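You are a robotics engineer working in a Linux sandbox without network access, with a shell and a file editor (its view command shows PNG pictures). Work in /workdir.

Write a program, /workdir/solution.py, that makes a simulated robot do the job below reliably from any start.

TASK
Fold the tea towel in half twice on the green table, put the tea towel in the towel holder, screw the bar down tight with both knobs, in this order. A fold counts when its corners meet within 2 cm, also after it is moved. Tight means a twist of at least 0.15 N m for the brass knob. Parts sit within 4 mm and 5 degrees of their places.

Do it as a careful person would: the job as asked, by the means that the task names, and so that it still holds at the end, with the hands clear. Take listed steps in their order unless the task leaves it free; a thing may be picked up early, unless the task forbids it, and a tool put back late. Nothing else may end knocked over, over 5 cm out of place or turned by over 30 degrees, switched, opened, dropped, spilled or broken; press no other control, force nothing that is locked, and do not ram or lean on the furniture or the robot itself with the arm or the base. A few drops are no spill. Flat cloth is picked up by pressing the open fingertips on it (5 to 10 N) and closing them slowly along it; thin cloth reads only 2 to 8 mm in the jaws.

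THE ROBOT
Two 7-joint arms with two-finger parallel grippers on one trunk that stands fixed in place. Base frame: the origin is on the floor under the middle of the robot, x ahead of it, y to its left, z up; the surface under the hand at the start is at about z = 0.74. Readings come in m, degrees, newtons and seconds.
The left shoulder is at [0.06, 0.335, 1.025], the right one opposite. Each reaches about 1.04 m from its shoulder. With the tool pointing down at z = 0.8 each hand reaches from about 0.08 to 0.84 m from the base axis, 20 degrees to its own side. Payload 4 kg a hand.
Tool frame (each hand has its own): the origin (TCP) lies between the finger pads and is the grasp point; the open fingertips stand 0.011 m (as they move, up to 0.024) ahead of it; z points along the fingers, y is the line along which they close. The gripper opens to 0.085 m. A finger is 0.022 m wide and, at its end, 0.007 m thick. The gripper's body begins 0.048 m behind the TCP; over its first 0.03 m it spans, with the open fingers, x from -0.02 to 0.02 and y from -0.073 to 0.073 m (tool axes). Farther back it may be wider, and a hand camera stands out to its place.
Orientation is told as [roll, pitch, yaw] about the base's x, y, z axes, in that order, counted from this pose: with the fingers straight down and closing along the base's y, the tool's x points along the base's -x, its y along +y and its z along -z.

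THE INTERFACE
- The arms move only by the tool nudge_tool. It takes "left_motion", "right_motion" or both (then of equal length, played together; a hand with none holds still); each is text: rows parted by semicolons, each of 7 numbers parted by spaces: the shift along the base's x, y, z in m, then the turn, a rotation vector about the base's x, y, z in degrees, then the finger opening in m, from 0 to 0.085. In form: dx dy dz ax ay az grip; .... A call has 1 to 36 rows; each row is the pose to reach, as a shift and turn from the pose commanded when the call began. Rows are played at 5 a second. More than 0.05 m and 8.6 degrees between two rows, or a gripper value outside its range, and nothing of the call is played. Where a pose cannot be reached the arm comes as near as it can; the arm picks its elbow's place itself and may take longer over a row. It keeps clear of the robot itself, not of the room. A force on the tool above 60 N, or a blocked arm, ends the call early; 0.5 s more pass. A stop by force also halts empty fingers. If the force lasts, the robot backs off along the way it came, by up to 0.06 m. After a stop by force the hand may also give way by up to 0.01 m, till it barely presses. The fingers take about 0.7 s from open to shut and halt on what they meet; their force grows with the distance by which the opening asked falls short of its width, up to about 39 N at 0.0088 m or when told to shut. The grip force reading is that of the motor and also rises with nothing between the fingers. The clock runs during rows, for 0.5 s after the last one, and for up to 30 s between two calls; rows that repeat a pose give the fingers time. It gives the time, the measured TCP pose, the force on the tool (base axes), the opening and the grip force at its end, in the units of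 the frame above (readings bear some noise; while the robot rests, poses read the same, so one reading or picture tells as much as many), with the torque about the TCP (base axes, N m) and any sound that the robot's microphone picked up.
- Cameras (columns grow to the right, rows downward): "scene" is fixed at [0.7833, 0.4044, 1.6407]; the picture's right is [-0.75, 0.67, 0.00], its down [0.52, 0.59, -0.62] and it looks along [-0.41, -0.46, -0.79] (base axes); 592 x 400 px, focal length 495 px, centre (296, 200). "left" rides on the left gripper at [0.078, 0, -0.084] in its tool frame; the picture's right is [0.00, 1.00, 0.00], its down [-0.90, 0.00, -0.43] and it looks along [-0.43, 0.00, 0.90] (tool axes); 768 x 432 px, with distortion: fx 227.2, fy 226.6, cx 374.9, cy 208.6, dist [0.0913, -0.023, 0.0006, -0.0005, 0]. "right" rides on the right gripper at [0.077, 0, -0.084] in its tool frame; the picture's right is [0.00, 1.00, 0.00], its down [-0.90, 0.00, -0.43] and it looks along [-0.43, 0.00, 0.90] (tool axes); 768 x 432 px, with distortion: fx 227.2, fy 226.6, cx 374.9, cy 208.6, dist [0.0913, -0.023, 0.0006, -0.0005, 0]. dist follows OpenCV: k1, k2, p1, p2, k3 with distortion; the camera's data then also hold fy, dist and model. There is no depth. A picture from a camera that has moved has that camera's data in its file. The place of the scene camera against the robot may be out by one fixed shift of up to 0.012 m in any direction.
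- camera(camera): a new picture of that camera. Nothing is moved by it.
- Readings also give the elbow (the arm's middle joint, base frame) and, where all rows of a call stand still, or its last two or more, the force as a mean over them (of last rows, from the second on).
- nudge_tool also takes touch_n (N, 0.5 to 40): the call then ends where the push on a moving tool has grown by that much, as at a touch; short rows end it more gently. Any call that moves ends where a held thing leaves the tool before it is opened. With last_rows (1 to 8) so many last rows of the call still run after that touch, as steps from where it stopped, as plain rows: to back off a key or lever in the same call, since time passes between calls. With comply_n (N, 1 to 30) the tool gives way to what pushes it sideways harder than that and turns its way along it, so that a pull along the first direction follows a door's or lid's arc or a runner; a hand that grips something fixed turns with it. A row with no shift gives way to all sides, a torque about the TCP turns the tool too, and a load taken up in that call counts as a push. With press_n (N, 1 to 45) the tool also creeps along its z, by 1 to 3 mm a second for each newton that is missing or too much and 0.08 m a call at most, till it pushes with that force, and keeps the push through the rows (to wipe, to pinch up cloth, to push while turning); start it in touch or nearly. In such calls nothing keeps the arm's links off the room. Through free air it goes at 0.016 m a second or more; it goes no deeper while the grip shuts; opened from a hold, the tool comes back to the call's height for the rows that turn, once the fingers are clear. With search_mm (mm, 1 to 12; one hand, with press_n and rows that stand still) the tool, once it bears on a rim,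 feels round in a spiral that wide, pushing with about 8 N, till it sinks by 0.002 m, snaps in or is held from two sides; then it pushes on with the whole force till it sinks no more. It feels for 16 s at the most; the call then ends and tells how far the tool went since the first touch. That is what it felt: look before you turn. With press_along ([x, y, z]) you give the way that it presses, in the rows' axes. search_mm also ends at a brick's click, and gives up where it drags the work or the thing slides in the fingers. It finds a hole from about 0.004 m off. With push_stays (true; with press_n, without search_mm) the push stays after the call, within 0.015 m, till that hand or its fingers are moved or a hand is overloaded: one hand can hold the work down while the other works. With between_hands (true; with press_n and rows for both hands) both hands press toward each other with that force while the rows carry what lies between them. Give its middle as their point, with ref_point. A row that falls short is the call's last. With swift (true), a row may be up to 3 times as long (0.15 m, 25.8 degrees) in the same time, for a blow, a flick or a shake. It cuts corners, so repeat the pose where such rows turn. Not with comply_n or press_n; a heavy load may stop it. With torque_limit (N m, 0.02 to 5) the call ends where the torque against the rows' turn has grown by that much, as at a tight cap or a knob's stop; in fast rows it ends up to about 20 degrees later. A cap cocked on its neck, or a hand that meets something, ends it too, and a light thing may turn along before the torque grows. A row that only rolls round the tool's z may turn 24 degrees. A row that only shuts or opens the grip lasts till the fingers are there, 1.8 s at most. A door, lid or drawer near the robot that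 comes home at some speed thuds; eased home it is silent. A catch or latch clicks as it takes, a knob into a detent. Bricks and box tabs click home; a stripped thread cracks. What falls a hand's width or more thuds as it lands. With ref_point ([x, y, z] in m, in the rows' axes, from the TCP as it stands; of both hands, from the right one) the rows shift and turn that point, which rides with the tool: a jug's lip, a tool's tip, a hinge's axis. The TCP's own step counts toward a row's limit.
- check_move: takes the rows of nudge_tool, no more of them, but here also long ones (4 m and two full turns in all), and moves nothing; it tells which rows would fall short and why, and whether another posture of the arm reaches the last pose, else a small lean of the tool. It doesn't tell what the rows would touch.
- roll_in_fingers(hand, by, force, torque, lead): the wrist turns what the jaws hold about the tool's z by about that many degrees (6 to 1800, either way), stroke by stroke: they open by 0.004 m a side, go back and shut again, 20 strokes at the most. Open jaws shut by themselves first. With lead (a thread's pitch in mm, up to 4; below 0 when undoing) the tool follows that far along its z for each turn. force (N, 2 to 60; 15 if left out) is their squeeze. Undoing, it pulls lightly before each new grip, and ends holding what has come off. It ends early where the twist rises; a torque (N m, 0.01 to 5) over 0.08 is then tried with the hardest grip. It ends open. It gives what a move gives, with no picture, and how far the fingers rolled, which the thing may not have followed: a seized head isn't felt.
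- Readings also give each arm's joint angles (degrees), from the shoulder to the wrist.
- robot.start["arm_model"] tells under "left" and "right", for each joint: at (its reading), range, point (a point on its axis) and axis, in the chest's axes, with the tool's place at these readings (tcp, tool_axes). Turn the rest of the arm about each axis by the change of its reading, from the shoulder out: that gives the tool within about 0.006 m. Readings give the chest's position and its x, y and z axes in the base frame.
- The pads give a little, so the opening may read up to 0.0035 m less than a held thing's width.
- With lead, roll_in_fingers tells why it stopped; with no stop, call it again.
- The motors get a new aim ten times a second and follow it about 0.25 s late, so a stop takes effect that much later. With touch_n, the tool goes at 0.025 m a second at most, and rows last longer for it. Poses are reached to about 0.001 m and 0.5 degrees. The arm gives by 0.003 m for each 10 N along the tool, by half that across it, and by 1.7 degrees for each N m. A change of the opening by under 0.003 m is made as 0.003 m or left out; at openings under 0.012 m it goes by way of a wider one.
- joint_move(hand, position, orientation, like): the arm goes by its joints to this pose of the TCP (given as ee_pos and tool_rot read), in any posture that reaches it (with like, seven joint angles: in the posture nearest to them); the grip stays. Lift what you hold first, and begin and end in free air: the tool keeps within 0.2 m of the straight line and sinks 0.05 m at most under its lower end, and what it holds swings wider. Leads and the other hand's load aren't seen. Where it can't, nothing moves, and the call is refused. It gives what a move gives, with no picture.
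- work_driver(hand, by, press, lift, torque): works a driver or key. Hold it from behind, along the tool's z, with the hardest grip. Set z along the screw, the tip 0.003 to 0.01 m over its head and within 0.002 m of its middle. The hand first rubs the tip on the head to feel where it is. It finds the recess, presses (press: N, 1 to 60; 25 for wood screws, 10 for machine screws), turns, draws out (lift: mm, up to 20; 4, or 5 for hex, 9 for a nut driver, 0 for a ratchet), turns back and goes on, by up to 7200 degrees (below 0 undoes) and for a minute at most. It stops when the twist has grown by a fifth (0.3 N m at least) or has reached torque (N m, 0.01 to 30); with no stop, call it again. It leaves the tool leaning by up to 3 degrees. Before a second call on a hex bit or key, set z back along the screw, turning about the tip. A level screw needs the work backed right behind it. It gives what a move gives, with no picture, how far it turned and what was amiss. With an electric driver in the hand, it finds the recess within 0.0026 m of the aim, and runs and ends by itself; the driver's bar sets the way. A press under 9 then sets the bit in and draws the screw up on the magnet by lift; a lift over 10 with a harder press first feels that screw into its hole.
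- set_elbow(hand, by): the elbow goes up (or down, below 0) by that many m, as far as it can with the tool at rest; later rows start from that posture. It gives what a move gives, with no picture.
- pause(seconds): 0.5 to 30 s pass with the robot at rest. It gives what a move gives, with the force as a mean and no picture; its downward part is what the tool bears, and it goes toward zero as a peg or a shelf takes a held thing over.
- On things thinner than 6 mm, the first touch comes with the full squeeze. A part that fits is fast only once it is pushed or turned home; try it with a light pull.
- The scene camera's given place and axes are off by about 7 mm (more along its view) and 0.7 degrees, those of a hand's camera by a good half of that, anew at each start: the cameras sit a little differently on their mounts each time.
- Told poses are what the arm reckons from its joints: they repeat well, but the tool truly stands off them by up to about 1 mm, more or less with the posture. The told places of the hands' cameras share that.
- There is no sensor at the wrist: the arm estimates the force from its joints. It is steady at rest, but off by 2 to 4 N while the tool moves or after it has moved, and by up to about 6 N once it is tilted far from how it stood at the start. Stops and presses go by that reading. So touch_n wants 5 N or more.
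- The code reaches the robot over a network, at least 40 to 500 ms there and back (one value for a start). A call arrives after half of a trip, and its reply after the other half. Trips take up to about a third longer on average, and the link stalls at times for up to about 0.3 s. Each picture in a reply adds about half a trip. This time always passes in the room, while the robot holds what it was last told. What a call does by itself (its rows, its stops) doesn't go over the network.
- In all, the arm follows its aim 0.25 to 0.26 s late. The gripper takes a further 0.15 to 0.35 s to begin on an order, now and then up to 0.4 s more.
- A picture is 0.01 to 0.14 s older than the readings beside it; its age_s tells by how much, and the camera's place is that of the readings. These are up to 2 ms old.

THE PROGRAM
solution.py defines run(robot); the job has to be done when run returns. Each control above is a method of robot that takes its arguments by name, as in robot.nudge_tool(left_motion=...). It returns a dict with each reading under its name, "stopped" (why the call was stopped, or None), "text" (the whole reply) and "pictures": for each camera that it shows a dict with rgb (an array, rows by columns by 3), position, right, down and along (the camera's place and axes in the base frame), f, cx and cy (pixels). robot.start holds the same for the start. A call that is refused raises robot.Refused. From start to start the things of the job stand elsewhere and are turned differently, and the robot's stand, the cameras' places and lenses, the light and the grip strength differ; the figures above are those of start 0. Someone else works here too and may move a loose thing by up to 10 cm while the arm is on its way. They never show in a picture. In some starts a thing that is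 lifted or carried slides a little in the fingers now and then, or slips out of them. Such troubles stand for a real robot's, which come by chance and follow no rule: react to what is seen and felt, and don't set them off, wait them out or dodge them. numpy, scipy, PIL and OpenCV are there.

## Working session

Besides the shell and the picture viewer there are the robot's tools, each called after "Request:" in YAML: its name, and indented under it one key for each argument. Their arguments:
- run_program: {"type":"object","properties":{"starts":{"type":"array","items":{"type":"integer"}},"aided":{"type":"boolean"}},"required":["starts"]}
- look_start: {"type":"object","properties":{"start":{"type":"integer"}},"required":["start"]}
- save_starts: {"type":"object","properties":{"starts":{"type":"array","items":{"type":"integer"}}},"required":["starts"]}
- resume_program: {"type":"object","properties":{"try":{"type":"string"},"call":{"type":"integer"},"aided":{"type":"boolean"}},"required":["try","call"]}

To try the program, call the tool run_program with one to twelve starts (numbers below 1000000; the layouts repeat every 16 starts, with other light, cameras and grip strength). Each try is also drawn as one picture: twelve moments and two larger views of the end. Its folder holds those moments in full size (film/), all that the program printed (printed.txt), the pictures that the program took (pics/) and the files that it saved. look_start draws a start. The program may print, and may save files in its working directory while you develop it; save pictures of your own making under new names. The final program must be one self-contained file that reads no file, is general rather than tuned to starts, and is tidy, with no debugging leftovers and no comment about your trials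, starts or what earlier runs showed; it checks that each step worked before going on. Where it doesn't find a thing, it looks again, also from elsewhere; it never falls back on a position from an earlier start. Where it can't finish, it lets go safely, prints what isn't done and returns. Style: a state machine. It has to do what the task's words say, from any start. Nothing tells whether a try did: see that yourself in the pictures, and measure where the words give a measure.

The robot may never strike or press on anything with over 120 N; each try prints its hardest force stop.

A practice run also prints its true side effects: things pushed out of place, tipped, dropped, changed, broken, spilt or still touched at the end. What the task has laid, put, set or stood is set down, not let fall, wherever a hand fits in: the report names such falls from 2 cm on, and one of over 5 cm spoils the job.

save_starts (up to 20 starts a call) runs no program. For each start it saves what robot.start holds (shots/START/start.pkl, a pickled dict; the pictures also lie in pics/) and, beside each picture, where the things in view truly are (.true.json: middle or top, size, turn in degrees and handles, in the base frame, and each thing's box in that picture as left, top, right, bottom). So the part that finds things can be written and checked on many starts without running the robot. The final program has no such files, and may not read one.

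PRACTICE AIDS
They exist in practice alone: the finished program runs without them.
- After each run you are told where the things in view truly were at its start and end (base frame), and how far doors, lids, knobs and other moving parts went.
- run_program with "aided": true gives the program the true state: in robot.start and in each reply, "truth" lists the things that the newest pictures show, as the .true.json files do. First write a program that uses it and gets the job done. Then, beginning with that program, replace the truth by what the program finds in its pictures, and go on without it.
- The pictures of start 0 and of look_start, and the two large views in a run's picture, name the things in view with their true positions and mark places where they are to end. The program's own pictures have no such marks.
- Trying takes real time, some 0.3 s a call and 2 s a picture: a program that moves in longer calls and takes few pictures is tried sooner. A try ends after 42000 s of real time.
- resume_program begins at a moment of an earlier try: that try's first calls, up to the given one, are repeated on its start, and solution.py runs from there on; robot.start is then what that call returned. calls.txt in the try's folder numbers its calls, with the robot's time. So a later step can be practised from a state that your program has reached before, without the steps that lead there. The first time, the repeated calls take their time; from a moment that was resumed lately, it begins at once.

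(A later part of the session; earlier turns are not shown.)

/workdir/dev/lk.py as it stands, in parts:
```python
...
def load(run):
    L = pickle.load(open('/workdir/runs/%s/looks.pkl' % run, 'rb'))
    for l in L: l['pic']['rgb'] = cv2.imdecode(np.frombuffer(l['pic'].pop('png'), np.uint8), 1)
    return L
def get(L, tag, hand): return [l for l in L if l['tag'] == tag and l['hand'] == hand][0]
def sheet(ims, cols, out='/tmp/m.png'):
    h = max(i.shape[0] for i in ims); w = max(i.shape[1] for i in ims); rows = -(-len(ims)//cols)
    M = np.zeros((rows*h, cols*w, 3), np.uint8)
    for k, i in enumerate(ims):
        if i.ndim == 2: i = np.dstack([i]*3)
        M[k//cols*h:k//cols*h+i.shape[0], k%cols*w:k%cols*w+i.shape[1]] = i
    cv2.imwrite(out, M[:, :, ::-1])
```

```bash
cd /workdir; cat dev/e11.py; cat dev/lk.py; cat dev/rep.py
```

```text
H = ('left','right')
ZT = 0.74
def run(robot):
    try: main(robot)
    except Exception:
        import traceback; print(traceback.format_exc())
    pickle.dump(LOOKS, open('looks.pkl','wb'))
    tail()
def tip(b, h): return b.pos(h)+0.024*b.rot(h)[:,2]
def tilt(u, deg): return turn(np.cross(UP, u), deg)
def quad(b): return np.array(b.things('tea towel')[0]['corners'])
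def roll_home(b):
    paths = {}
    for h, y in (('left',0.22),('right',-0.2)):
        q7 = b.last[h+'_joint angles'][6]
        s = np.sign(q7)*(1 if h == 'left' else -1)
        Q = b.rot(h)
        paths[h] = [(b.pos(h), Rz(s*a) @ Q, 0.085) for a in np.linspace(0,180,9)[1:]]
    b.play(paths)
def grip(b, pts, u, Q, g, lean=2, slow=1, press=8, zt=ZT, k=1):
    """pts: where the inner pad goes; u: inward"""
    Qp = {h: tilt(u, -lean) @ Q[h] for h in H}
    mid = {h: A(*(pts[h][:2]-u[:2]*g/2), zt) for h in H}
    b.go(**{h: (tcp(mid[h]+UP*0.05, Qp[h]), Qp[h], g) for h in H}); b.show('above')
    b.go(step=0.015, **{h: (tcp(mid[h]+UP*0.003, Qp[h], reach(g)), Qp[h], g) for h in H})
    b.play({h: b.line(h, n=6) for h in H}, press_n=press); b.show('pressed')
    n = int(round(g/0.004)); paths = {}
    for h in H:
        p0, Q0 = b.pos(h), b.rot(h)
        rows = [(p0 + k*u*(g-gg)/2 + UP*(reach(gg)-reach(g)-(g-gg)/2*np.sin(np.radians(lean))), Q0, gg) for gg in np.linspace(g, 0, n+1)[1:]]
        paths[h] = [r for r in rows for _ in range(slow)] + rows[-1:]*2
    b.play(paths); b.show('shut'); b.corners('shut')
def pose(p, u, th, Q, g=0):
    Qh = tilt(u, th) @ Q
    return (tcp(p, Qh), Qh, g)
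def lay(b, end, u, Q, th, n=16, th0=0):
    paths = {}
    for h in end:
        p0 = tip(b, h); d = end[h]-p0; al = d @ u
        paths[h] = [pose(p0 + (d-al*u)*t + u*al*(1-(1-t)**1.25), u, th0+(th-th0)*t, Q[h]) for t in np.linspace(0,1,n+1)[1:]]
    return b.play(paths)
def let_go(b, u, Q, th, g=0.024, sweep=0.04, rise=0.004, hs=H):
    paths = {}
    for h in hs:
        p0 = tip(b, h); s = np.sin(np.radians(th))
        rows = [pose(p0 + UP*gg/2*s, u, th, Q[h], gg) for gg in (0.012, 0.018, g, g)]
        rows += [pose(p0 + u*sweep*t + UP*(g/2*np.sin(np.radians(th*(1-t)))+rise*t), u, th*(1-t), Q[h], g) for t in np.linspace(0,1,7)[1:]]
        rows += [pose(p0 + u*sweep + UP*z, u, 0, Q[h], g) for z in (0.015,0.04,0.07,0.1)]
        paths[h] = rows
    return b.play(paths)

def grip2(b, pts, u, Q, g, t, press=10, slow=2, lmax=16, hs=H):
    """the inner pad stays on the cloth (t thick) at pts, the outer one scrapes the table"""
    lean = lambda gg: min(lmax, np.degrees(np.arcsin(min(1, t/(gg+0.007)))))
    def at(P, h, gg):
        Qh = tilt(u, -lean(gg)) @ Q[h]; out = -Qh[:,1]*np.sign(Qh[:,1] @ u)
        return P + out*gg/2 - Qh[:,2]*reach(gg), Qh
    P = {h: A(*pts[h][:2], ZT+t) for h in hs}
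    b.go(**{h: (*at(P[h]+UP*0.05, h, g), g) for h in hs}); b.show('above')
    b.go(step=0.015, **{h: (*at(P[h]+UP*0.003, h, g), g) for h in hs})
    b.play({h: b.line(h, n=7) for h in hs}, press_n=press); b.show('pressed')
    print('    torque', [b.last[h+'_wrist_torque'] for h in hs])
    G = list(np.linspace(g, 0, int(round(g/0.004))+1)); paths = {}
    for h in hs:
        p0, Q0 = b.pos(h), b.rot(h); pa, Qa = at(P[h], h, g)
        arm = np.interp(np.arange(1, (len(G)-1)*slow+4)/slow, np.arange(len(G)), G)
        cmd = [G[min(len(G)-1, (i+1)//slow+1)] for i in range(len(arm))]
        paths[h] = []
        for ga, gc in zip(arm, cmd):
            p, Qh = at(P[h], h, max(ga, 0.006))
            paths[h].append((p0+p-pa, Qh @ Qa.T @ Q0, gc))
    b.play(paths); b.show('shut'); b.corners('shut')
    return -lean(0.006)

LOOKS = []
def keep(b, tag, h, p):
    p = dict(p); p['png'] = cv2.imencode('.png', p.pop('rgb'))[1].tobytes()
    LOOKS.append(dict(tag=tag, hand=h, pic=p, truth=b.truth, pos={k: b.pos(k) for k in H}, rot={k: b.rot(k) for k in H}, gap={k: b.gap(k) for k in H}))
def look(b, tag, hs=H):
    for h in hs: keep(b, tag, h, b.cam(h))
def dab(b, h, pts, Q, zt, stroke=None, press=4):
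    for p in pts:
        m = A(p[0], p[1], zt)
        b.go(**{h: (tcp(m+UP*0.035, Q), Q, 0)}); b.go(step=0.012, **{h: (tcp(m+UP*0.002, Q), Q, 0)})
        if press: b.play({h: b.line(h, n=5)}, press_n=press)
        p0, Q0 = b.pos(h), b.rot(h); s = A(0,0,0) if stroke is None else stroke
        rows = [] if stroke is None else [(p0+s*f, Q0, 0) for f in np.linspace(0,1,9)[1:]]
        b.play({h: rows+[(p0+s+UP*z, Q0, 0) for z in (0.005,0.015,0.035)]}); b.corners('dab')
def main(robot):
    b = Bot(robot); v = variant(robot)
    d, d2, lean, slow, ins = 0.039, 0.04, 2.5, 1, 0.036
    i2, pat, fr, pre, d3 = {0:(.03,'pat',.3,8,.035),1:(.04,'pat',.3,12,.035),2:(.03,'hover',.35,8,.035),3:(.04,'hover',.35,5,.035),4:(.03,'pat2',.25,14,.035),5:(.04,'pat2',.3,8,.04),6:(.03,'pat',.3,8,.04),7:(.04,'hover',.3,8,.03),8:(.045,'pat',.35,8,.04),
       9:(.045,'hover',.25,10,.04),10:(.045,'pat2',.3,10,.035),11:(.04,'pat',.3,10,.035)}[v]
    print('variant', v, i2, pat, fr, pre, d3); print([ (k, robot.start[k]) for k in robot.start if 'allow' in k])
    for h in H: keep(b, 'start', h, robot.start['pictures'][h])
    c = b.corners(); C = {'left': c[2], 'right': c[3]}; sg = {'left':1,'right':-1}
    S = {h: np.sign(b.last[h+'_joint angles'][6])*sg[h] for h in H}
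    for k, (a0, a1, P) in enumerate(((0, 90, {'left': A(0.6,0.22,0.95), 'right': A(0.56,-0.12,0.95)}), (90, 180, {'left': A(0.55,0.16,0.9), 'right': A(0.55,-0.12,0.97)}))):
        b.play({h: [(b.pos(h)+(P[h]-b.pos(h))*t, rpy(0,0,S[h]*(a0+(a1-a0)*t)), 0.085) for t in np.linspace(0,1,13)[1:]] for h in H}); look(b, 'survey%d' % k)
    print([ (k, b.last[k]) for k in b.last if 'allow' in k])
    # fold 1
    u = A(1,0,0); Q = {h: rpy(0,0,180+90*sg[h]) for h in H}
    b.go(**{h: (A(C[h][0]+0.015, C[h][1]-ins*sg[h], 0.84), Q[h], 0.047) for h in H}); look(b, 'pre1')
    grip(b, {h: C[h]+A(d,-ins*sg[h],0) for h in H}, u, Q, d+0.008, lean, slow)
    p = {h: tip(b,h) for h in H}; sh = 0.035; xp = 0.342; th = 17
    o = b.play({h: [pose(A(p[h][0]+(xp-p[h][0])*t*t, p[h][1]+sh*min(1,1.5*t), ZT+0.2*t), u, 0, Q[h]) for t in np.linspace(0,1,13)[1:]] + [pose(A(xp+0.07*t, p[h][1]+sh, ZT+0.2), u, 0, Q[h]) for t in (0.25,0.5,0.75,1)] for h in H})
    look(b, 'top1'); c = b.corners('top')
    if o['stopped']: return
    far = {'left': c[1], 'right': c[0]}
    lay(b, {h: A(far[h][0]-d+0.006, far[h][1]-ins*sg[h], ZT+0.008) for h in H}, u, Q, th); b.corners('laid')
    let_go(b, u, Q, th); look(b, 'fold1'); c = b.corners('FOLD1')
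    q = quad(b); print(q.tolist())
    # fold 2
    xn, xf = q[:,0].min(), min(c[1][0], c[2][0]); Q = {h: rpy(0,0,180) for h in H}; i1 = 0.018
    yl = min(c[0][1], c[3][1]); u = A(0,1,0)
    b.go(left=(A(xf-i2,0.17,0.9), Q['left'], 0.085), right=(A(xn+i1,yl,0.87), Q['right'], 0.085)); look(b, 'pre2')
    grip2(b, {'left': A(xf-i2, yl, 0)+u*d2, 'right': A(xn+i1, yl, 0)+u*d2}, u, Q, d2+0.008, 0.0028, press=8, lmax=7)
    p = {h: tip(b,h) for h in H}; L = 0.1565-d2
    o = b.play({h: [pose(p[h]-u*0.02*t+UP*(L+0.012)*t, u, 0, Q[h]) for t in np.linspace(0,1,9)[1:]] + [pose(p[h]-u*0.02+u*0.07*t+UP*(L+0.012), u, 0, Q[h]) for t in np.linspace(0,1,5)[1:]] for h in H})
    look(b, 'top2'); c = b.corners('top2')
    if o['stopped']: return
    low = (c[1]+c[2])/2
    dx = low[0]-i2-p['left'][0]+0.002; th2 = 18
    lay(b, {h: A(p[h][0]+dx, low[1], ZT+0.011)-u*(d2-0.005) for h in H}, u, Q, th2, n=12); b.corners('laid2')
    let_go(b, u, Q, th2); look(b, 'fold2'); c = b.corners('FOLD2')
    b.go(right=(A(0.45,-0.2,0.95), Q['right'], 0.085)); look(b, 'holder', ('right',))
    k = c[0]
    if pat == 'pat': dab(b, 'left', [k+A(-0.02,-0.022,0)], Q['left'], ZT+0.005)
    if pat == 'pat2': dab(b, 'left', [k+A(-0.012,-0.008,0)], Q['left'], ZT+0.005)
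    if pat == 'hover': dab(b, 'left', [k+A(-0.018,-0.055,0)], Q['left'], ZT+0.006, stroke=A(0,0.065,0), press=0)
    b.go(left=(A(k[0]-0.078,k[1]-0.02,0.84), Q['left'], 0.085)); look(b, 'corner2', ('left',)); c = b.corners('FIXED')
    q = quad(b); print(q.tolist())
    # transfer
    xn, xf = q[:,0].min(), c[:,0].min()
    ui = A(0,1,0); u = -ui; h = 'right'; hs = (h,)
    X = xn+(xf-xn)*fr; ye = q[:,1].min(); Qr = Q[h]
    b.go(left=(A(0.6,0.28,0.92), Q['left'], 0.085), right=(A(X,ye,0.87), Qr, 0.085)); look(b, 'pre3')
    th3 = -grip2(b, {h: A(X, ye, 0)+ui*d3}, ui, Q, d3+0.012, 0.005, hs=hs, lmax=16)
    P = tip(b,h); dx = 0.515-(xn+xf)/2
    o = b.play({h: [pose(P+u*0.05*t+A(dx*t,0,0.055*t), u, th3+(30-th3)*t, Qr) for t in np.linspace(0,1,9)[1:]]})
    c = b.corners('top3')
    if o['stopped']: return
    def at(y, z, th, yaw): return pose(A(P[0]+dx, y, z), Rz(yaw) @ u, th, Rz(yaw) @ Qr)
    b.go(step=0.015, right=at(-0.2, 0.80, 30, -pre)); b.go(left=(A(0.55,0.08,0.95), Q['left'], 0.085)); look(b, 'over'); c = b.corners('over'); print(quad(b).tolist())
    ye = -0.2 + (-0.186-c[1:,1].mean())
    b.go(step=0.01, right=at(ye+0.02, 0.772, 25, -pre)); look(b, 'nearly'); c = b.corners('nearly'); print(quad(b).tolist())
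    ye = ye+0.02 + min(0, -0.187-c[1:,1].mean())
    b.go(step=0.008, right=at(ye, 0.766, 25, -pre)); b.corners('laid3')
    let_go(b, Rz(-pre) @ u, {h: Rz(-pre) @ Qr}, 25, g=0.02, sweep=0.008, rise=0.008, hs=hs); c = b.corners('PUT')
    print(quad(b).tolist())
    b.go(left=(A(0.45,0.25,0.97), Q['left'], 0.085), right=(A(0.48,-0.265,0.93), Qr, 0.085)); look(b, 'put', hs)
    b.go(right=(A(c[1][0]-0.078,c[1][1]-0.02,0.86), Qr, 0.085)); look(b, 'corner3', hs)
    b.go(right=(A(0.657-0.077,-0.265,0.865), Qr, 0.085)); look(b, 'studfar', hs)
    b.go(right=(A(0.373-0.06,-0.265,0.865), Qr, 0.085)); look(b, 'studnear', hs)
import pickle, numpy as np, cv2
def load(run):
    L = pickle.load(open('/workdir/runs/%s/looks.pkl' % run, 'rb'))
    for l in L: l['pic']['rgb'] = cv2.imdecode(np.frombuffer(l['pic'].pop('png'), np.uint8), 1)
    return L
def get(L, tag, hand): return [l for l in L if l['tag'] == tag and l['hand'] == hand][0]
def sheet(ims, cols, out='/tmp/m.png'):
    h = max(i.shape[0] for i in ims); w = max(i.shape[1] for i in ims); rows = -(-len(ims)//cols)
    M = np.zeros((rows*h, cols*w, 3), np.uint8)
    for k, i in enumerate(ims):
        if i.ndim == 2: i = np.dstack([i]*3)
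        M[k//cols*h:k//cols*h+i.shape[0], k%cols*w:k%cols*w+i.shape[1]] = i
    cv2.imwrite(out, M[:, :, ::-1])
import sys,re,ast,numpy as np
for d in sys.argv[1:]:
    L=open(d+'/printed.txt').read().split('\n'); o=[d.split('/')[-1]]
    for i,l in enumerate(L):
        if l.startswith('variant'): o.append(l)
        m=re.match(r'\s+(FOLD1|FOLD2|PUT|FIXED) corners (\[\[.*?\]\]) top (\S+)',l)
        if m:
            c=np.array(ast.literal_eval(m.group(2)))
            D=np.linalg.norm(c[:,None]-c[None],axis=2)
            o.append('%s=%.0f'%(m.group(1),1000*(max(D[0,3],D[1,2]) if m.group(1)=='FOLD1' else D.max())))
            if m.group(1) in('PUT','FIXED','FOLD2'): o.append(str(np.round(1000*(c-c[1])).astype(int)[[0,2,3]].tolist()).replace(' ',''))
        if '] shut' in l: o.append('gaps('+','.join('%.1f'%(1000*float(re.search(r'gap (\S+)',x).group(1))) for x in L[i+1:i+3])+')')
        if l.startswith('REGRIP'): o.append('REGRIP')
        if 'NOTE' in l or 'Refused:' in l or 'Error' in l: o.append('\n     !'+l.strip()[:100]+'\n    ')
    print(' '.join(o))
```

```bash
cd /workdir; cat dev/e10.py; cat dev/e9.py | head -150
```

```text
H = ('left','right')
ZT = 0.74
def run(robot):
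    try: main(robot)
    except Exception:
        import traceback; print(traceback.format_exc())
    tail()
def tip(b, h): return b.pos(h)+0.024*b.rot(h)[:,2]
def tilt(u, deg): return turn(np.cross(UP, u), deg)
def quad(b): return np.array(b.things('tea towel')[0]['corners'])
def roll_home(b):
    paths = {}
    for h, y in (('left',0.22),('right',-0.2)):
        q7 = b.last[h+'_joint angles'][6]
        s = np.sign(q7)*(1 if h == 'left' else -1)
        Q = b.rot(h)
        paths[h] = [(b.pos(h), Rz(s*a) @ Q, 0.085) for a in np.linspace(0,180,9)[1:]]
    b.play(paths)

def note(b, o):
    b.take(o)
    for ln in o['text'].split('\n'):
        if not (ln.startswith(('left_','right_','time_s','chest')) or 'joints allow' in ln): print('   NOTE', ln[:400])
def rs(b, tag):
    L = b.last; print('  ', tag, 't=%.0f' % L['time_s'], L['right_ee_pos'], L['right_tool_rot'], 'F', L['right_ft_force'], 'T', L['right_wrist_torque'], 'gap', L['right_finger_gap'], 'q7', L['right_joint angles'][6])
def tr(b, name):
    print('   TRUE', [(t['centre'], t['yaw'], t['tilt']) for t in b.things(name)])
def main(robot):
    b = Bot(robot); v = variant(robot); h = 'right'
    off, dyaw, koff, lead = {0:((0,0),0,(0,0),1.0),2:((0,.0015),0,(.002,0),0.8),4:((.003,0),0,(0,.004),1.25),7:((0,0),0.8,(.001,.001),1.0)}[v]
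    print('variant', v, off, dyaw, koff, lead)
    print([l for l in robot.start['text'].split('\n') if 'allow' in l], [j['range'] for j in robot.start['arm_model']['right']['joints']] if 'joints' in robot.start['arm_model']['right'] else list(robot.start['arm_model']['right'])[:9])
    bar = b.things('holder bar')[0]; knobs = [t['centre'] for t in b.things('brass knob')]
    roll_home(b)
    Ql = Rx(-35) @ rpy(0,0,180)
    b.go(left=(A(0.50,0.02,0.93), Ql, 0.085))
    yaw = (bar['yaw']+90) % 180-90; Q = rpy(0,0,180+yaw); c = A(*bar['centre'][:2], 0.767)
    b.go(right=(c+UP*0.08, Q, 0.045)); b.go(step=0.02, right=(c, Q, 0.045))
    b.play({h: [(b.pos(h), b.rot(h), g) for g in (0.03,0.02,0,0)]}); rs(b, 'bar held'); tr(b, 'holder bar')
    b.go(step=0.02, right=(c+UP*0.09, Q, 0))
    Q = rpy(0,0,180+dyaw); c = A(0.515+off[0], -0.265+off[1], 0.805+0.027+0.008)
    b.go(right=(c+UP*0.01, Q, 0)); b.go(right=(c, Q, 0)); b.cam('left'); b.cam('right'); rs(b, 'over'); tr(b, 'holder bar')
    b.go(step=0.005, right=(c-UP*0.06, Q, 0), touch_n=7); rs(b, 'down'); tr(b, 'holder bar')
    if b.pos(h)[2] > 0.82:
        b.play({h: b.line(h, n=6)}, press_n=8, search_mm=5); rs(b, 'searched'); tr(b, 'holder bar')
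        b.go(step=0.005, right=(b.pos(h)-UP*0.05, b.rot(h), 0), touch_n=7); rs(b, 'down'); tr(b, 'holder bar')
    b.play({h: [(b.pos(h), b.rot(h), g) for g in (0.03,0.04,0.04)]}); b.go(step=0.02, right=(b.pos(h)+UP*0.08, b.rot(h), 0.04)); b.cam('left'); b.cam('right'); tr(b, 'holder bar')
    for k, sx in zip(knobs, (0.373, 0.657)):
        Q = rpy(0,0,180); c = A(k[0], k[1], 0.767)
        b.go(right=(A(k[0]-0.03, k[1], 0.87), Q, 0.04)); b.go(right=(c+UP*0.03, Q, 0.04)); b.go(step=0.015, right=(c, Q, 0.04))
        b.play({h: [(b.pos(h), b.rot(h), g) for g in (0.03,0.02,0,0)]}); rs(b, 'knob held'); tr(b, 'brass knob')
        b.go(step=0.02, right=(c+A(-0.02,0,0.09), Q, 0))
        c = A(sx+koff[0], -0.265+koff[1], 0.805+0.027+0.005)
        b.go(right=(c+UP*0.02, Q, 0)); b.go(right=(c, Q, 0)); b.cam('right'); rs(b, 'over'); tr(b, 'brass knob')
        b.go(step=0.004, right=(c-UP*0.025, Q, 0), touch_n=5); rs(b, 'down'); tr(b, 'brass knob')
        b.play({h: b.line(h, n=6)}, press_n=8, search_mm=6); rs(b, 'searched'); tr(b, 'brass knob')
        for i in range(6):
            o = robot.roll_in_fingers(hand=h, by=720 if i == 0 else 1800, force=15, torque=0.25, lead=lead); note(b, o); rs(b, 'rolled'); tr(b, 'brass knob')
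            if 'tight' in o['text'] or 'twist' in o['text'] or o['stopped']: break
        b.go(step=0.02, right=(b.pos(h)+UP*0.07, b.rot(h), 0.04)); b.cam('right'); b.cam('left')
H = ('left','right')
ZT = 0.74
def run(robot):
    try: main(robot)
    except Exception:
        import traceback; print(traceback.format_exc())
    tail()
def tip(b, h): return b.pos(h)+0.024*b.rot(h)[:,2]
def tilt(u, deg): return turn(np.cross(UP, u), deg)
def quad(b): return np.array(b.things('tea towel')[0]['corners'])
def roll_home(b):
    paths = {}
    for h, y in (('left',0.22),('right',-0.2)):
        q7 = b.last[h+'_joint angles'][6]
        s = np.sign(q7)*(1 if h == 'left' else -1)
        Q = b.rot(h)
        paths[h] = [(b.pos(h), Rz(s*a) @ Q, 0.085) for a in np.linspace(0,180,9)[1:]]
    b.play(paths)
def grip(b, pts, u, Q, g, lean=2, slow=1, press=8, zt=ZT, k=1):
    """pts: where the inner pad goes; u: inward"""
    Qp = {h: tilt(u, -lean) @ Q[h] for h in H}
    mid = {h: A(*(pts[h][:2]-u[:2]*g/2), zt) for h in H}
    b.go(**{h: (tcp(mid[h]+UP*0.05, Qp[h]), Qp[h], g) for h in H}); b.show('above')
    b.go(step=0.015, **{h: (tcp(mid[h]+UP*0.003, Qp[h], reach(g)), Qp[h], g) for h in H})
    b.play({h: b.line(h, n=6) for h in H}, press_n=press); b.show('pressed')
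    n = int(round(g/0.004)); paths = {}
    for h in H:
        p0, Q0 = b.pos(h), b.rot(h)
        rows = [(p0 + k*u*(g-gg)/2 + UP*(reach(gg)-reach(g)-(g-gg)/2*np.sin(np.radians(lean))), Q0, gg) for gg in np.linspace(g, 0, n+1)[1:]]
        paths[h] = [r for r in rows for _ in range(slow)] + rows[-1:]*2
    b.play(paths); b.show('shut'); b.corners('shut')
def pose(p, u, th, Q, g=0):
    Qh = tilt(u, th) @ Q
    return (tcp(p, Qh), Qh, g)
def lay(b, end, u, Q, th, n=16, th0=0):
    paths = {}
    for h in end:
        p0 = tip(b, h); d = end[h]-p0; al = d @ u
        paths[h] = [pose(p0 + (d-al*u)*t + u*al*(1-(1-t)**1.25), u, th0+(th-th0)*t, Q[h]) for t in np.linspace(0,1,n+1)[1:]]
    return b.play(paths)
def let_go(b, u, Q, th, g=0.024, sweep=0.04, rise=0.004, hs=H):
    paths = {}
    for h in hs:
        p0 = tip(b, h); s = np.sin(np.radians(th))
        rows = [pose(p0 + UP*gg/2*s, u, th, Q[h], gg) for gg in (0.012, 0.018, g, g)]
        rows += [pose(p0 + u*sweep*t + UP*(g/2*np.sin(np.radians(th*(1-t)))+rise*t), u, th*(1-t), Q[h], g) for t in np.linspace(0,1,7)[1:]]
        rows += [pose(p0 + u*sweep + UP*z, u, 0, Q[h], g) for z in (0.015,0.04,0.07,0.1)]
        paths[h] = rows
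    return b.play(paths)

def grip2(b, pts, u, Q, g, t, press=10, slow=2, lmax=16, hs=H):
    """the inner pad stays on the cloth (t thick) at pts, the outer one scrapes the table"""
    lean = lambda gg: min(lmax, np.degrees(np.arcsin(min(1, t/(gg+0.007)))))
    def at(P, h, gg):
        Qh = tilt(u, -lean(gg)) @ Q[h]; out = -Qh[:,1]*np.sign(Qh[:,1] @ u)
        return P + out*gg/2 - Qh[:,2]*reach(gg), Qh
    P = {h: A(*pts[h][:2], ZT+t) for h in hs}
    b.go(**{h: (*at(P[h]+UP*0.05, h, g), g) for h in hs}); b.show('above')
    b.go(step=0.015, **{h: (*at(P[h]+UP*0.003, h, g), g) for h in hs})
    b.play({h: b.line(h, n=7) for h in hs}, press_n=press); b.show('pressed')
    print('    torque', [b.last[h+'_wrist_torque'] for h in hs])
    G = list(np.linspace(g, 0, int(round(g/0.004))+1)); paths = {}
    for h in hs:
        p0, Q0 = b.pos(h), b.rot(h); pa, Qa = at(P[h], h, g)
        arm = np.interp(np.arange(1, (len(G)-1)*slow+4)/slow, np.arange(len(G)), G)
        cmd = [G[min(len(G)-1, (i+1)//slow+1)] for i in range(len(arm))]
        paths[h] = []
        for ga, gc in zip(arm, cmd):
            p, Qh = at(P[h], h, max(ga, 0.006))
            paths[h].append((p0+p-pa, Qh @ Qa.T @ Q0, gc))
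    b.play(paths); b.show('shut'); b.corners('shut')
    return -lean(0.006)
def main(robot):
    b = Bot(robot); v = variant(robot)
    d, d2, lean, slow = 0.039, 0.04, 2.5, 1
    t3, d3, lm, fr, fix = {0:(3,.035,16,.5,'F'),1:(3,.045,16,.5,'P'),2:(3,.06,16,.5,'F'),4:(5,.035,16,.3,'P'),5:(5,.035,16,.7,'F'),6:(5,.035,16,.5,'P'),7:(8,.04,30,.5,'F'),8:(3,.035,4,.5,'P'),
       9:(5,.04,16,.5,'F'),10:(5,.05,16,.5,'P'),11:(12,.035,40,.5,'F'),12:(5,.035,16,.15,'F')}[v]; ins = 0.036; mode = 'S'
    th = 25
    print('variant', v, t3, d3, lm, fr, fix)
    c = b.corners(); C = {'left': c[2], 'right': c[3]}; sg = {'left':1,'right':-1}
    roll_home(b); b.show('home')
    # fold 1
    u = A(1,0,0); Q = {h: rpy(0,0,180+90*sg[h]) for h in H}
    grip(b, {h: C[h]+A(d,-ins*sg[h],0) for h in H}, u, Q, d+0.008, lean, slow)
    p = {h: tip(b,h) for h in H}; sh = 0.035
    o = b.play({h: [pose(A(p[h][0]+(0.31-p[h][0])*t*t, p[h][1]+sh*min(1,1.5*t), ZT+0.2*t), u, 0, Q[h]) for t in np.linspace(0,1,13)[1:]] + [pose(A(0.31+0.07*t, p[h][1]+sh, ZT+0.2), u, 0, Q[h]) for t in (0.25,0.5,0.75,1)] for h in H})
    c = b.corners('top')
    if o['stopped']: return
    far = {'left': c[1], 'right': c[0]}
    lay(b, {h: A(far[h][0]-d+0.006, far[h][1]-ins*sg[h], ZT+0.008) for h in H}, u, Q, th); b.show('laid'); b.corners('laid')
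    let_go(b, u, Q, th); b.show('released'); c = b.corners('FOLD1')
    q = quad(b); print(q.tolist())
    # fold 2
    xn, xf = q[:,0].min(), min(c[1][0], c[2][0]); Q = {h: rpy(0,0,180) for h in H}; i2 = min(ins, 0.03); i1 = 0.018
    if mode != 'S':
        yl = max(c[1][1], c[2][1]); u = A(0,-1,0); pull = 0
        b.go(left=(A(xf-i2,yl-0.02,0.87), Q['left']), right=(A(xn+i1,0.0,0.87), Q['right']))
    else:
        yl = min(c[0][1], c[3][1]); u = A(0,1,0); pull = 0.07
        b.go(left=(A(xf-i2,0.2,0.87), Q['left']), right=(A(xn+i1,yl,0.87), Q['right']))
    grip2(b, {'left': A(xf-i2, yl, 0)+u*d2, 'right': A(xn+i1, yl, 0)+u*d2}, u, Q, d2+0.008, 0.0028, press=8, lmax=7)
    p = {h: tip(b,h) for h in H}; L = 0.1565-d2
    if pull:
        o = b.play({h: [pose(p[h]-u*0.02*t+UP*(L+0.012)*t, u, 0, Q[h]) for t in np.linspace(0,1,9)[1:]] + [pose(p[h]-u*0.02+u*0.07*t+UP*(L+0.012), u, 0, Q[h]) for t in np.linspace(0,1,5)[1:]] for h in H})
    else:
        o = b.play({h: [pose(p[h]+u*L*t**1.4+UP*(L+0.012)*t, u, 0, Q[h]) for t in np.linspace(0,1,11)[1:]] for h in H})
    b.show('top2'); c = b.corners('top2')
    if o['stopped']: return
    low = (c[0]+c[3])/2 if mode != 'S' else (c[1]+c[2])/2
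    dx = low[0]-i2-p['left'][0]; th2 = 25 if mode != 'S' else 18
    lay(b, {h: A(p[h][0]+dx, low[1], ZT+0.011)-u*(d2-0.003) for h in H}, u, Q, th2, n=12); b.show('laid2'); b.corners('laid2')
    let_go(b, u, Q, th2); b.show('released'); b.cam('left'); c = b.corners('FOLD2')
    q = quad(b); print(q.tolist())
    # transfer
    xn, xf = q[:,0].min(), c[:,0].min()
    ui = A(0,1,0); u = -ui; h = 'right'; hs = (h,)
    X = xn+(xf-xn)*fr
    b.go(left=(A(0.66,0.12,0.86), Q['left'], 0.085)) if fr < 0.45 else b.go(left=(A(0.62,0.25,0.9), Q['left'], 0.085))
    ye = q[:,1].min()
    th3 = -grip2(b, {h: A(X, ye, 0)+ui*d3}, ui, Q, d3+0.012, t3/1000, hs=hs, lmax=lm)
    P = tip(b,h); dx = 0.515-(xn+xf)/2
    o = b.play({h: [pose(P+u*0.05*t+A(dx*t,0,0.055*t), u, th3+(30-th3)*t, Q[h]) for t in np.linspace(0,1,9)[1:]]})
    b.cam('scene'); c = b.corners('top3')
    if o['stopped']: return
    b.go(step=0.015, right=pose(A(P[0]+dx, -0.2, 0.80), u, 30, Q[h])); b.cam('right'); c = b.corners('over')
    ye = -0.2 + (-0.186-c[1:,1].mean())
    b.go(step=0.01, right=pose(A(P[0]+dx, ye, 0.766), u, 25, Q[h])); b.show('laid3'); b.corners('laid3')
    let_go(b, u, Q, th, g=0.02, sweep=0.008, rise=0.008, hs=hs); b.show('released'); b.cam('right'); c = b.corners('PUT')
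    print(quad(b).tolist())
    for k in range(2):
        s = c[1:].mean(0)-c[0]; s[2] = 0
        if np.linalg.norm(s) < 0.01: break
        x = min(c[0,0], c[1:,0].min())-0.035; zf = 0.748
        if fix == 'F':
            g = 0.07; t = 0.003; Qh = tilt(u, -np.degrees(t/(g+0.007))) @ Q[h]
            mid = A(x, c[1:,1].max()+0.002-g/2, zf+0.002)
            b.go(right=(tcp(mid+UP*0.05, Qh), Qh, g)); b.go(step=0.015, right=(tcp(mid+UP*0.003, Qh, reach(g)), Qh, g))
            b.play({h: b.line(h, n=7)}, press_n=5); b.show('pressed')
            p0, Q0 = b.pos(h), b.rot(h); n = max(2, int(round(s[1]/0.004))); rows = []
            for f in np.repeat(np.arange(1, n+1)/n, 2):
                gg = g-s[1]*f; rows.append((p0+A(s[0]*f, s[1]*f/2, reach(gg)-reach(g)), Q0, gg))
            rows += [rows[-1]]*2 + [(rows[-1][0]+UP*z, Q0, gg) for z in (0.005,0.015,0.04,0.07,0.1)]
        else:
            Qh = Q[h]; mid = A(x, c[0,1]-0.03, zf+0.004)
            b.go(right=(tcp(mid+UP*0.05, Qh), Qh, 0)); b.go(step=0.015, right=(tcp(mid+UP*0.003, Qh), Qh, 0))
            b.play({h: b.line(h, n=7)}, press_n=3); b.show('pressed')
            p0, Q0 = b.pos(h), b.rot(h)
            rows = [(p0+s*f, Q0, 0) for f in np.linspace(0,1,9)[1:]]
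            rows += [rows[-1]]*2 + [(rows[-1][0]+UP*z, Q0, 0) for z in (0.005,0.015,0.04,0.07,0.1)]
        b.play({h: rows}); b.cam('right'); c = b.corners('FIXED')
```

```bash
cd /workdir/dev; python3 -c "
import lk, numpy as np, cv2
L = lk.load('012_start0')
print([(l['tag'], l['hand']) for l in L])
ims=[lk.get(L,t,h)['pic']['rgb'] for t in ('start','survey0','survey1') for h in ('left','right')]
lk.sheet(ims,2)
print(L[0]['truth'])
print({k:v for k,v in L[0]['pic'].items() if k!='rgb'})
"
```

```text
[('start', 'left'), ('start', 'right'), ('survey0', 'left'), ('survey0', 'right'), ('survey1', 'left'), ('survey1', 'right'), ('pre1', 'left'), ('pre1', 'right'), ('top1', 'left'), ('top1', 'right'), ('fold1', 'left'), ('fold1', 'right'), ('pre2', 'left'), ('pre2', 'right'), ('top2', 'left'), ('top2', 'right'), ('fold2', 'left'), ('fold2', 'right'), ('holder', 'right'), ('corner2', 'left'), ('pre3', 'left'), ('pre3', 'right'), ('over', 'left'), ('over', 'right'), ('nearly', 'left'), ('nearly', 'right'), ('put', 'right'), ('corner3', 'right'), ('studfar', 'right'), ('studnear', 'right')]
[{'name': 'tea towel', 'centre': [0.585, 0.08, 0.741], 'corners': [[0.366, 0.238, 0.741], [0.367, -0.077, 0.742], [0.802, -0.074, 0.741], [0.804, 0.237, 0.741]], 'top_z': 0.753, 'own_corners': [[0.802, -0.074, 0.741], [0.804, 0.237, 0.741], [0.366, 0.238, 0.741], [0.367, -0.077, 0.742]], 'lies_open': 0.99}, {'name': 'green table', 'top': [0.675, 0.29, 0.74], 'size': [1.37, 0.69], 'yaw': 90.0}, {'name': 'towel holder', 'top': [0.515, -0.265, 0.748], 'size': [0.27, 0.206], 'yaw': -180.0}, {'name': 'holder bar', 'centre': [0.5, -0.097, 0.748], 'size': [0.306, 0.022, 0.016], 'yaw': -179.0, 'tilt': 0, 'foot_top_z': [0.74, 0.756]}, {'name': 'brass knob', 'centre': [0.718, -0.122, 0.749], 'size':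 [0.024, 0.023, 0.018], 'yaw': 95.0, 'tilt': 0, 'foot_top_z': [0.74, 0.758]}, {'name': 'brass knob', 'centre': [0.749, -0.182, 0.749], 'size': [0.024, 0.023, 0.018], 'yaw': 97.0, 'tilt': 0, 'foot_top_z': [0.74, 0.758]}, {'name': 'towel holder', 'centre': [0.515, -0.265, 0.772], 'size': [0.298, 0.218, 0.065], 'yaw': -180.0, 'tilt': 0, 'foot_top_z': [0.74, 0.805]}]
{'position': array([0.3603, 0.1421, 1.1549]), 'right': array([2.0e-04, 1.0e+00, 1.2e-03]), 'down': array([ 9.031e-01, -7.000e-04,  4.294e-01]), 'along': array([ 0.4294,  0.0011, -0.9031]), 'f': 227.2, 'cx': 374.9, 'cy': 208.6, 'fy': 226.6, 'dist': array([ 0.0913, -0.023 ,  0.0006, -0.0005,  0.    ]), 'model': 'radial', 'age_s': 0.106}
```

View /tmp/m.png

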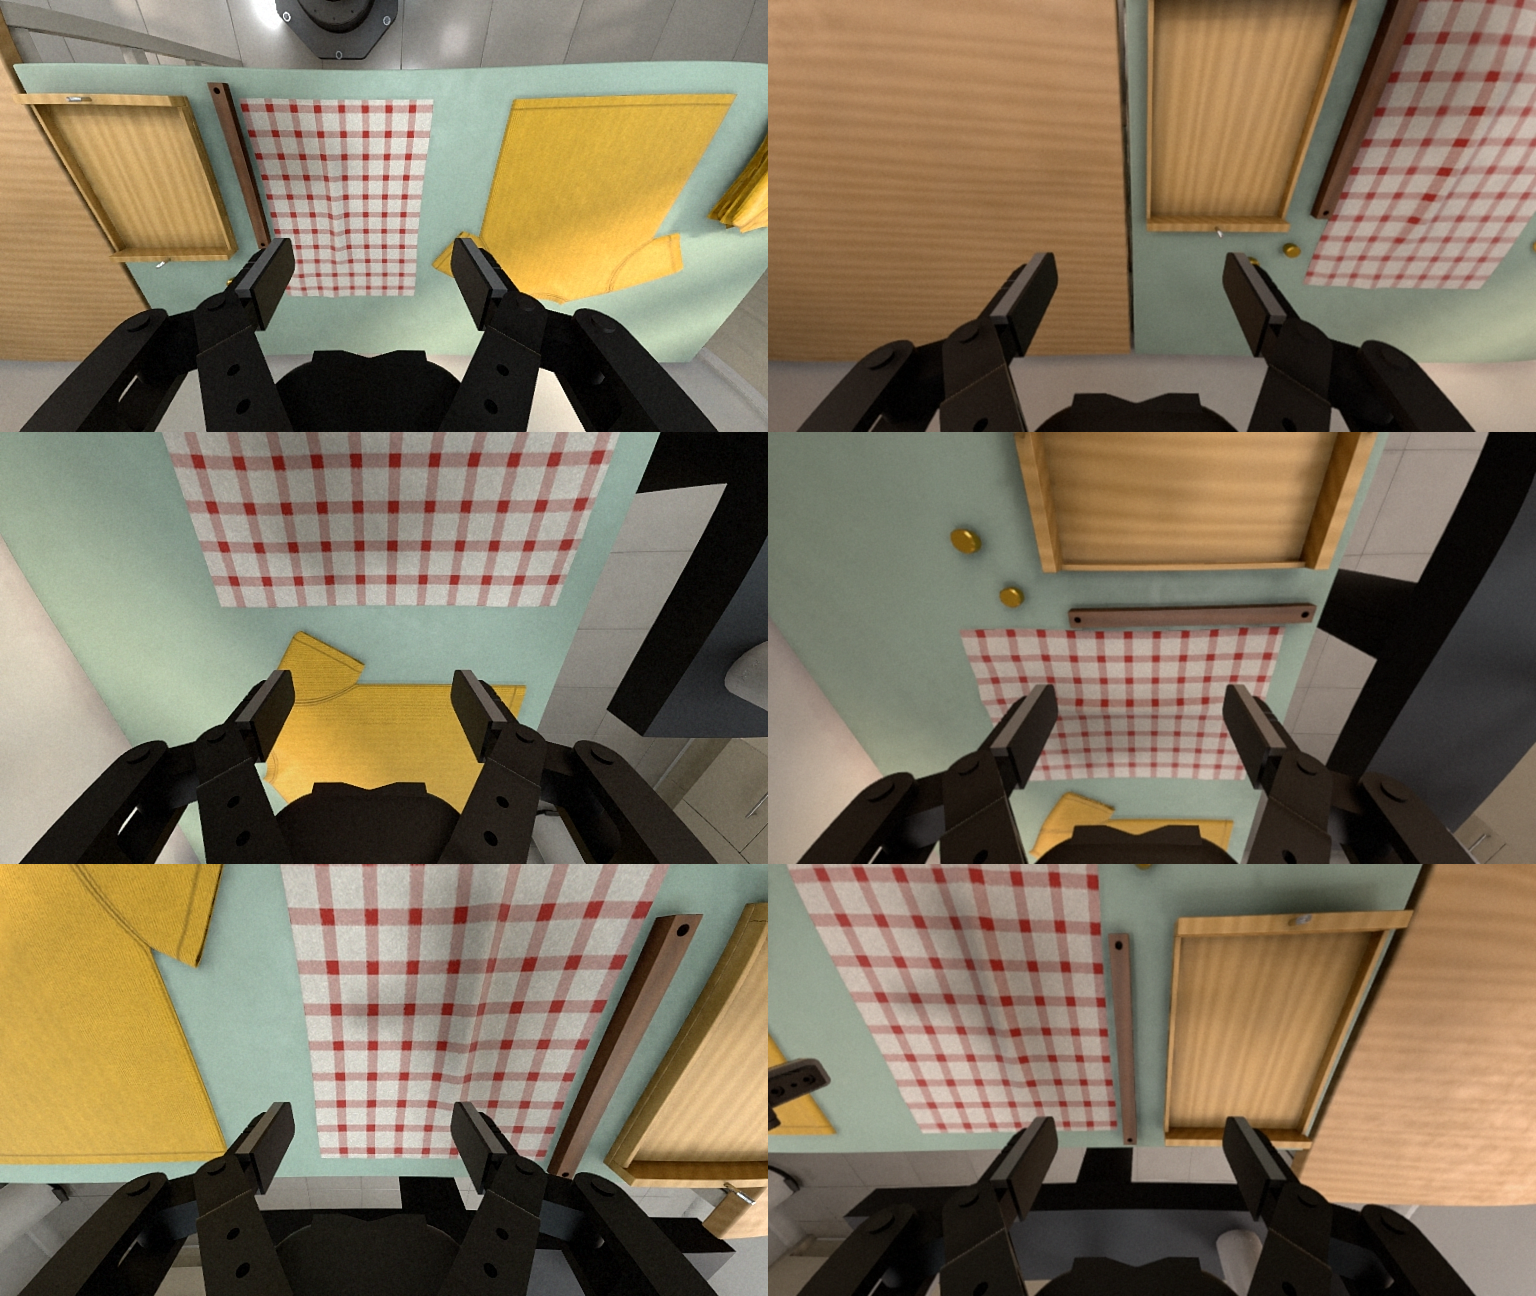

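View /workdir/start0/pics/000_scene.png

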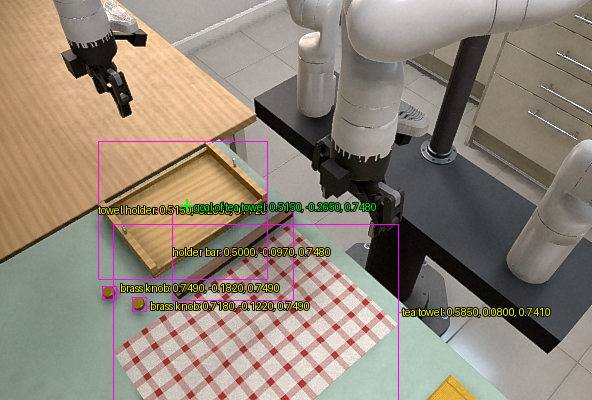

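```bash
cd /workdir/dev; python3 rep.py ../runs/012_start{0,1,2,3,4,5,6,7,8,9,10,11}; for s in 0 1 4 6; do echo == $s; grep -E "(top2|laid2|FOLD2|FOLD1) corners" ../runs/012_start$s/printed.txt | cut -c1-170; done; pip list 2>/dev/null | head -40
```

```text
012_start0 variant 0 0.03 pat 0.3 8 0.035 gaps(2.4,2.4) FOLD1=11 gaps(7.2,6.1) FOLD2=9 [[2,-3,7],[4,-3,1],[2,4,6]] FIXED=9 [[2,-3,7],[4,-3,1],[2,4,6]] gaps(85.1,14.1) PUT=17 [[6,-14,5],[5,-1,1],[2,3,6]]
012_start1 variant 1 0.04 pat 0.3 12 0.035 gaps(2.4,2.8) FOLD1=12 gaps(4.4,3.2) FOLD2=22 [[-6,-1,15],[4,-3,1],[5,15,5]] FIXED=20 [[-5,-1,13],[5,-3,1],[5,14,4]] gaps(85.2,12.0) PUT=26 [[-4,-13,12],[4,-3,1],[0,12,7]]
012_start2 variant 2 0.03 hover 0.35 8 0.035 gaps(2.8,2.8) FOLD1=11 gaps(7.6,7.2) FOLD2=10 [[1,0,7],[2,-3,2],[3,6,7]] FIXED=10 [[1,0,7],[2,-3,2],[3,6,6]] gaps(85.2,12.4) PUT=15 [[4,-12,6],[3,-1,1],[5,3,7]]
012_start3 variant 3 0.04 hover 0.35 5 0.035 gaps(2.3,2.3) FOLD1=13 gaps(8.3,6.9) FOLD2=13 [[2,1,6],[2,-3,1],[5,9,5]] FIXED=13 [[2,1,6],[2,-3,1],[5,9,5]] gaps(85.1,5.3) PUT=10 [[6,-5,6],[3,-2,2],[7,4,6]]
012_start4 variant 4 0.03 pat2 0.25 14 0.035 gaps(2.4,2.4) FOLD1=13 gaps(4.4,4.1) FOLD2=31 [[-20,13,4],[5,-3,1],[-3,27,3]] FIXED=31 [[-20,13,3],[5,-3,1],[-3,27,1]] gaps(85.2,7.1) PUT=24 [[-18,-5,6],[5,-2,1],[-10,14,9]]
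012_start5 variant 5 0.04 pat2 0.3 8 0.04 gaps(3.6,2.7) FOLD1=10 gaps(8.8,6.0) FOLD2=24 [[-13,13,10],[3,-3,1],[0,14,9]] FIXED=24 [[-13,14,8],[3,-3,1],[0,15,6]] gaps(85.3,7.6) 
     !NOTE stopped in row 5 (right hand): the held thing left the tool; the commanded pose is now the meas
    
012_start6 variant 6 0.03 pat 0.3 8 0.04 gaps(2.4,2.9) FOLD1=13 gaps(8.4,6.5) FOLD2=16 [[12,-6,6],[4,-2,1],[16,1,2]] FIXED=15 [[12,-6,6],[3,-2,1],[15,1,2]] gaps(85.2,14.4) PUT=22 [[15,-16,5],[4,0,1],[11,3,5]]
012_start7 variant 7 0.04 hover 0.3 8 0.03 gaps(2.5,2.5) FOLD1=14 gaps(8.1,6.8) FOLD2=13 [[9,-1,6],[4,-3,2],[11,5,5]] FIXED=12 [[9,4,5],[4,-4,2],[11,5,3]] gaps(85.3,6.5) PUT=17 [[15,-7,4],[5,-3,3],[11,0,5]]
012_start8 variant 8 0.045 pat 0.35 8 0.04 gaps(2.3,2.3) FOLD1=12 gaps(5.0,6.3) FOLD2=21 [[-8,-1,15],[4,-2,1],[3,13,3]] FIXED=19 [[-5,-1,13],[4,-2,1],[3,13,3]] gaps(85.1,13.5) PUT=21 [[-3,-13,11],[4,-2,1],[1,7,5]]
012_start9 variant 9 0.045 hover 0.25 10 0.04 gaps(2.3,2.3) FOLD1=12 gaps(7.5,7.3) FOLD2=12 [[-1,1,5],[3,-3,1],[1,8,4]] FIXED=12 [[-1,1,5],[3,-3,1],[1,8,4]] gaps(85.3,13.5) PUT=27 [[-12,-20,7],[3,-1,1],[-2,5,5]]
012_start10 variant 10 0.045 pat2 0.3 10 0.035 gaps(2.3,2.3) FOLD1=12 gaps(6.9,3.3) FOLD2=11 [[-3,-2,9],[4,-2,1],[3,5,8]] FIXED=10 [[-4,-1,8],[3,-3,1],[2,5,7]] gaps(85.1,5.0) PUT=10 [[3,-5,7],[5,-1,2],[6,3,7]]
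012_start11 variant 11 0.04 pat 0.3 10 0.035 gaps(2.4,2.9) FOLD1=11 gaps(6.7,7.2) FOLD2=11 [[1,2,6],[4,-2,1],[3,8,6]] FIXED=11 [[0,2,6],[3,-2,1],[2,8,5]] gaps(84.8,6.1) PUT=9 [[6,-4,6],[5,-2,1],[5,3,5]]
== 0
   FOLD1 corners [[0.624, -0.045, 0.741], [0.63, 0.268, 0.741], [0.634, 0.265, 0.742], [0.626, -0.043, 0.752]] top 0.754 {'centre': [0.524, 0.112, 0.741], 'lies_open': 0.
   top2 corners [[0.623, 0.039, 0.863], [0.628, 0.185, 0.741], [0.632, 0.181, 0.742], [0.625, 0.038, 0.868]] top 0.888 {'centre': [0.522, 0.076, 0.784], 'lies_open': 0.27
   laid2 corners [[0.626, 0.145, 0.75], [0.627, 0.188, 0.741], [0.631, 0.184, 0.742], [0.628, 0.146, 0.755]] top 0.771 {'centre': [0.523, 0.111, 0.746], 'lies_open': 0.25
   FOLD2 corners [[0.624, 0.204, 0.748], [0.622, 0.207, 0.741], [0.626, 0.204, 0.742], [0.624, 0.211, 0.747]] top 0.759 {'centre': [0.527, 0.124, 0.744], 'lies_open': 0.2
== 1
   FOLD1 corners [[0.626, -0.043, 0.741], [0.63, 0.27, 0.741], [0.634, 0.267, 0.742], [0.626, -0.045, 0.753]] top 0.756 {'centre': [0.525, 0.113, 0.741], 'lies_open': 0.5
   top2 corners [[0.619, 0.042, 0.864], [0.628, 0.186, 0.741], [0.632, 0.182, 0.742], [0.625, 0.035, 0.871]] top 0.889 {'centre': [0.523, 0.079, 0.785], 'lies_open': 0.26
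   laid2 corners [[0.622, 0.146, 0.752], [0.625, 0.182, 0.741], [0.631, 0.177, 0.742], [0.628, 0.144, 0.76]] top 0.773 {'centre': [0.524, 0.111, 0.747], 'lies_open': 0.24
   FOLD2 corners [[0.62, 0.181, 0.756], [0.626, 0.182, 0.741], [0.63, 0.179, 0.742], [0.631, 0.197, 0.746]] top 0.771 {'centre': [0.523, 0.115, 0.746], 'lies_open': 0.26}
== 4
   FOLD1 corners [[0.625, -0.045, 0.741], [0.631, 0.268, 0.741], [0.635, 0.264, 0.742], [0.624, -0.045, 0.754]] top 0.756 {'centre': [0.524, 0.112, 0.741], 'lies_open': 0
   top2 corners [[0.618, 0.042, 0.875], [0.628, 0.187, 0.741], [0.632, 0.184, 0.742], [0.625, 0.04, 0.868]] top 0.888 {'centre': [0.52, 0.081, 0.784], 'lies_open': 0.27}
   laid2 corners [[0.62, 0.153, 0.764], [0.622, 0.192, 0.741], [0.626, 0.189, 0.747], [0.628, 0.149, 0.759]] top 0.776 {'centre': [0.522, 0.122, 0.747], 'lies_open': 0.23
   FOLD2 corners [[0.6, 0.218, 0.745], [0.62, 0.205, 0.741], [0.625, 0.202, 0.742], [0.617, 0.232, 0.744]] top 0.768 {'centre': [0.521, 0.134, 0.745], 'lies_open': 0.26}
== 6
   FOLD1 corners [[0.636, -0.044, 0.741], [0.63, 0.271, 0.741], [0.634, 0.268, 0.742], [0.639, -0.039, 0.753]] top 0.756 {'centre': [0.53, 0.11, 0.741], 'lies_open': 0.52
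   top2 corners [[0.633, 0.041, 0.861], [0.637, 0.188, 0.741], [0.641, 0.186, 0.742], [0.636, 0.031, 0.871]] top 0.887 {'centre': [0.533, 0.078, 0.784], 'lies_open': 0.27
   laid2 corners [[0.644, 0.147, 0.751], [0.636, 0.195, 0.741], [0.64, 0.193, 0.744], [0.647, 0.142, 0.761]] top 0.772 {'centre': [0.54, 0.115, 0.747], 'lies_open': 0.26}
   FOLD2 corners [[0.648, 0.189, 0.747], [0.636, 0.195, 0.741], [0.64, 0.193, 0.742], [0.652, 0.196, 0.743]] top 0.764 {'centre': [0.54, 0.119, 0.744], 'lies_open': 0.27}
```

```bash
cd /workdir/dev; cat > see0.py <<'EOF'
import numpy as np, cv2
class View:
    def __init__(s, pic):
        s.rgb = pic['rgb']; s.c = np.array(pic['position'], float)
        s.R = np.array([pic['right'], pic['down'], pic['along']], float)
        s.K = np.array([[pic['f'],0,pic['cx']],[0,pic.get('fy',pic['f']),pic['cy']],[0,0,1.]])
        s.dist = np.array(pic.get('dist', np.zeros(5)), float)
    def project(s, P):
        q = (np.asarray(P, float)-s.c) @ s.R.T
        z = np.maximum(q[...,2], 1e-6); x = q[...,0]/z; y = q[...,1]/z
        r2 = x*x+y*y; k1,k2,p1,p2,k3 = s.dist
        k = 1+r2*(k1+r2*(k2+r2*k3))
        u = x*k+2*p1*x*y+p2*(r2+2*x*x); v = y*k+p1*(r2+2*y*y)+2*p2*x*y
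        px = np.stack([s.K[0,0]*u+s.K[0,2], s.K[1,1]*v+s.K[1,2]], -1)
        px[r2 > 3.3] = -1e4
        return px
    def ortho(s, x0, x1, y0, y1, z, res=0.001):
        X, Y = np.meshgrid(np.arange(x1, x0, -res), np.arange(y1, y0, -res), indexing='ij')
        px = s.project(np.stack([X, Y, np.full_like(X, z)], -1)).astype(np.float32)
        return cv2.remap(s.rgb, px[...,0], px[...,1], cv2.INTER_CUBIC)
EOF
python3 -c "
import lk, numpy as np, cv2
from see0 import *
ims=[]
for s in range(12):
    L = lk.load('012_start%d'%s); l = lk.get(L,'corner2','left')
    c = np.array([t for t in l['truth'] if t['name']=='tea towel'][0]['own_corners'])
    x,y = c[1,:2]; r=0.0004
    o = View(l['pic']).ortho(x-0.11,x+0.04,y-0.11,y+0.04,0.746,r)
    for k,p in enumerate(c):
        cv2.circle(o,(int((y+0.04-p[1])/r),int((x+0.04-p[0])/r)),3,[(0,0,255),(0,0,0),(0,160,0),(255,255,0)][k],-1)
    cv2.putText(o,str(s),(5,20),0,0.7,(0,0,0),2)
    ims.append(o)
lk.sheet(ims,4)
"
```

```text
(no output)
```

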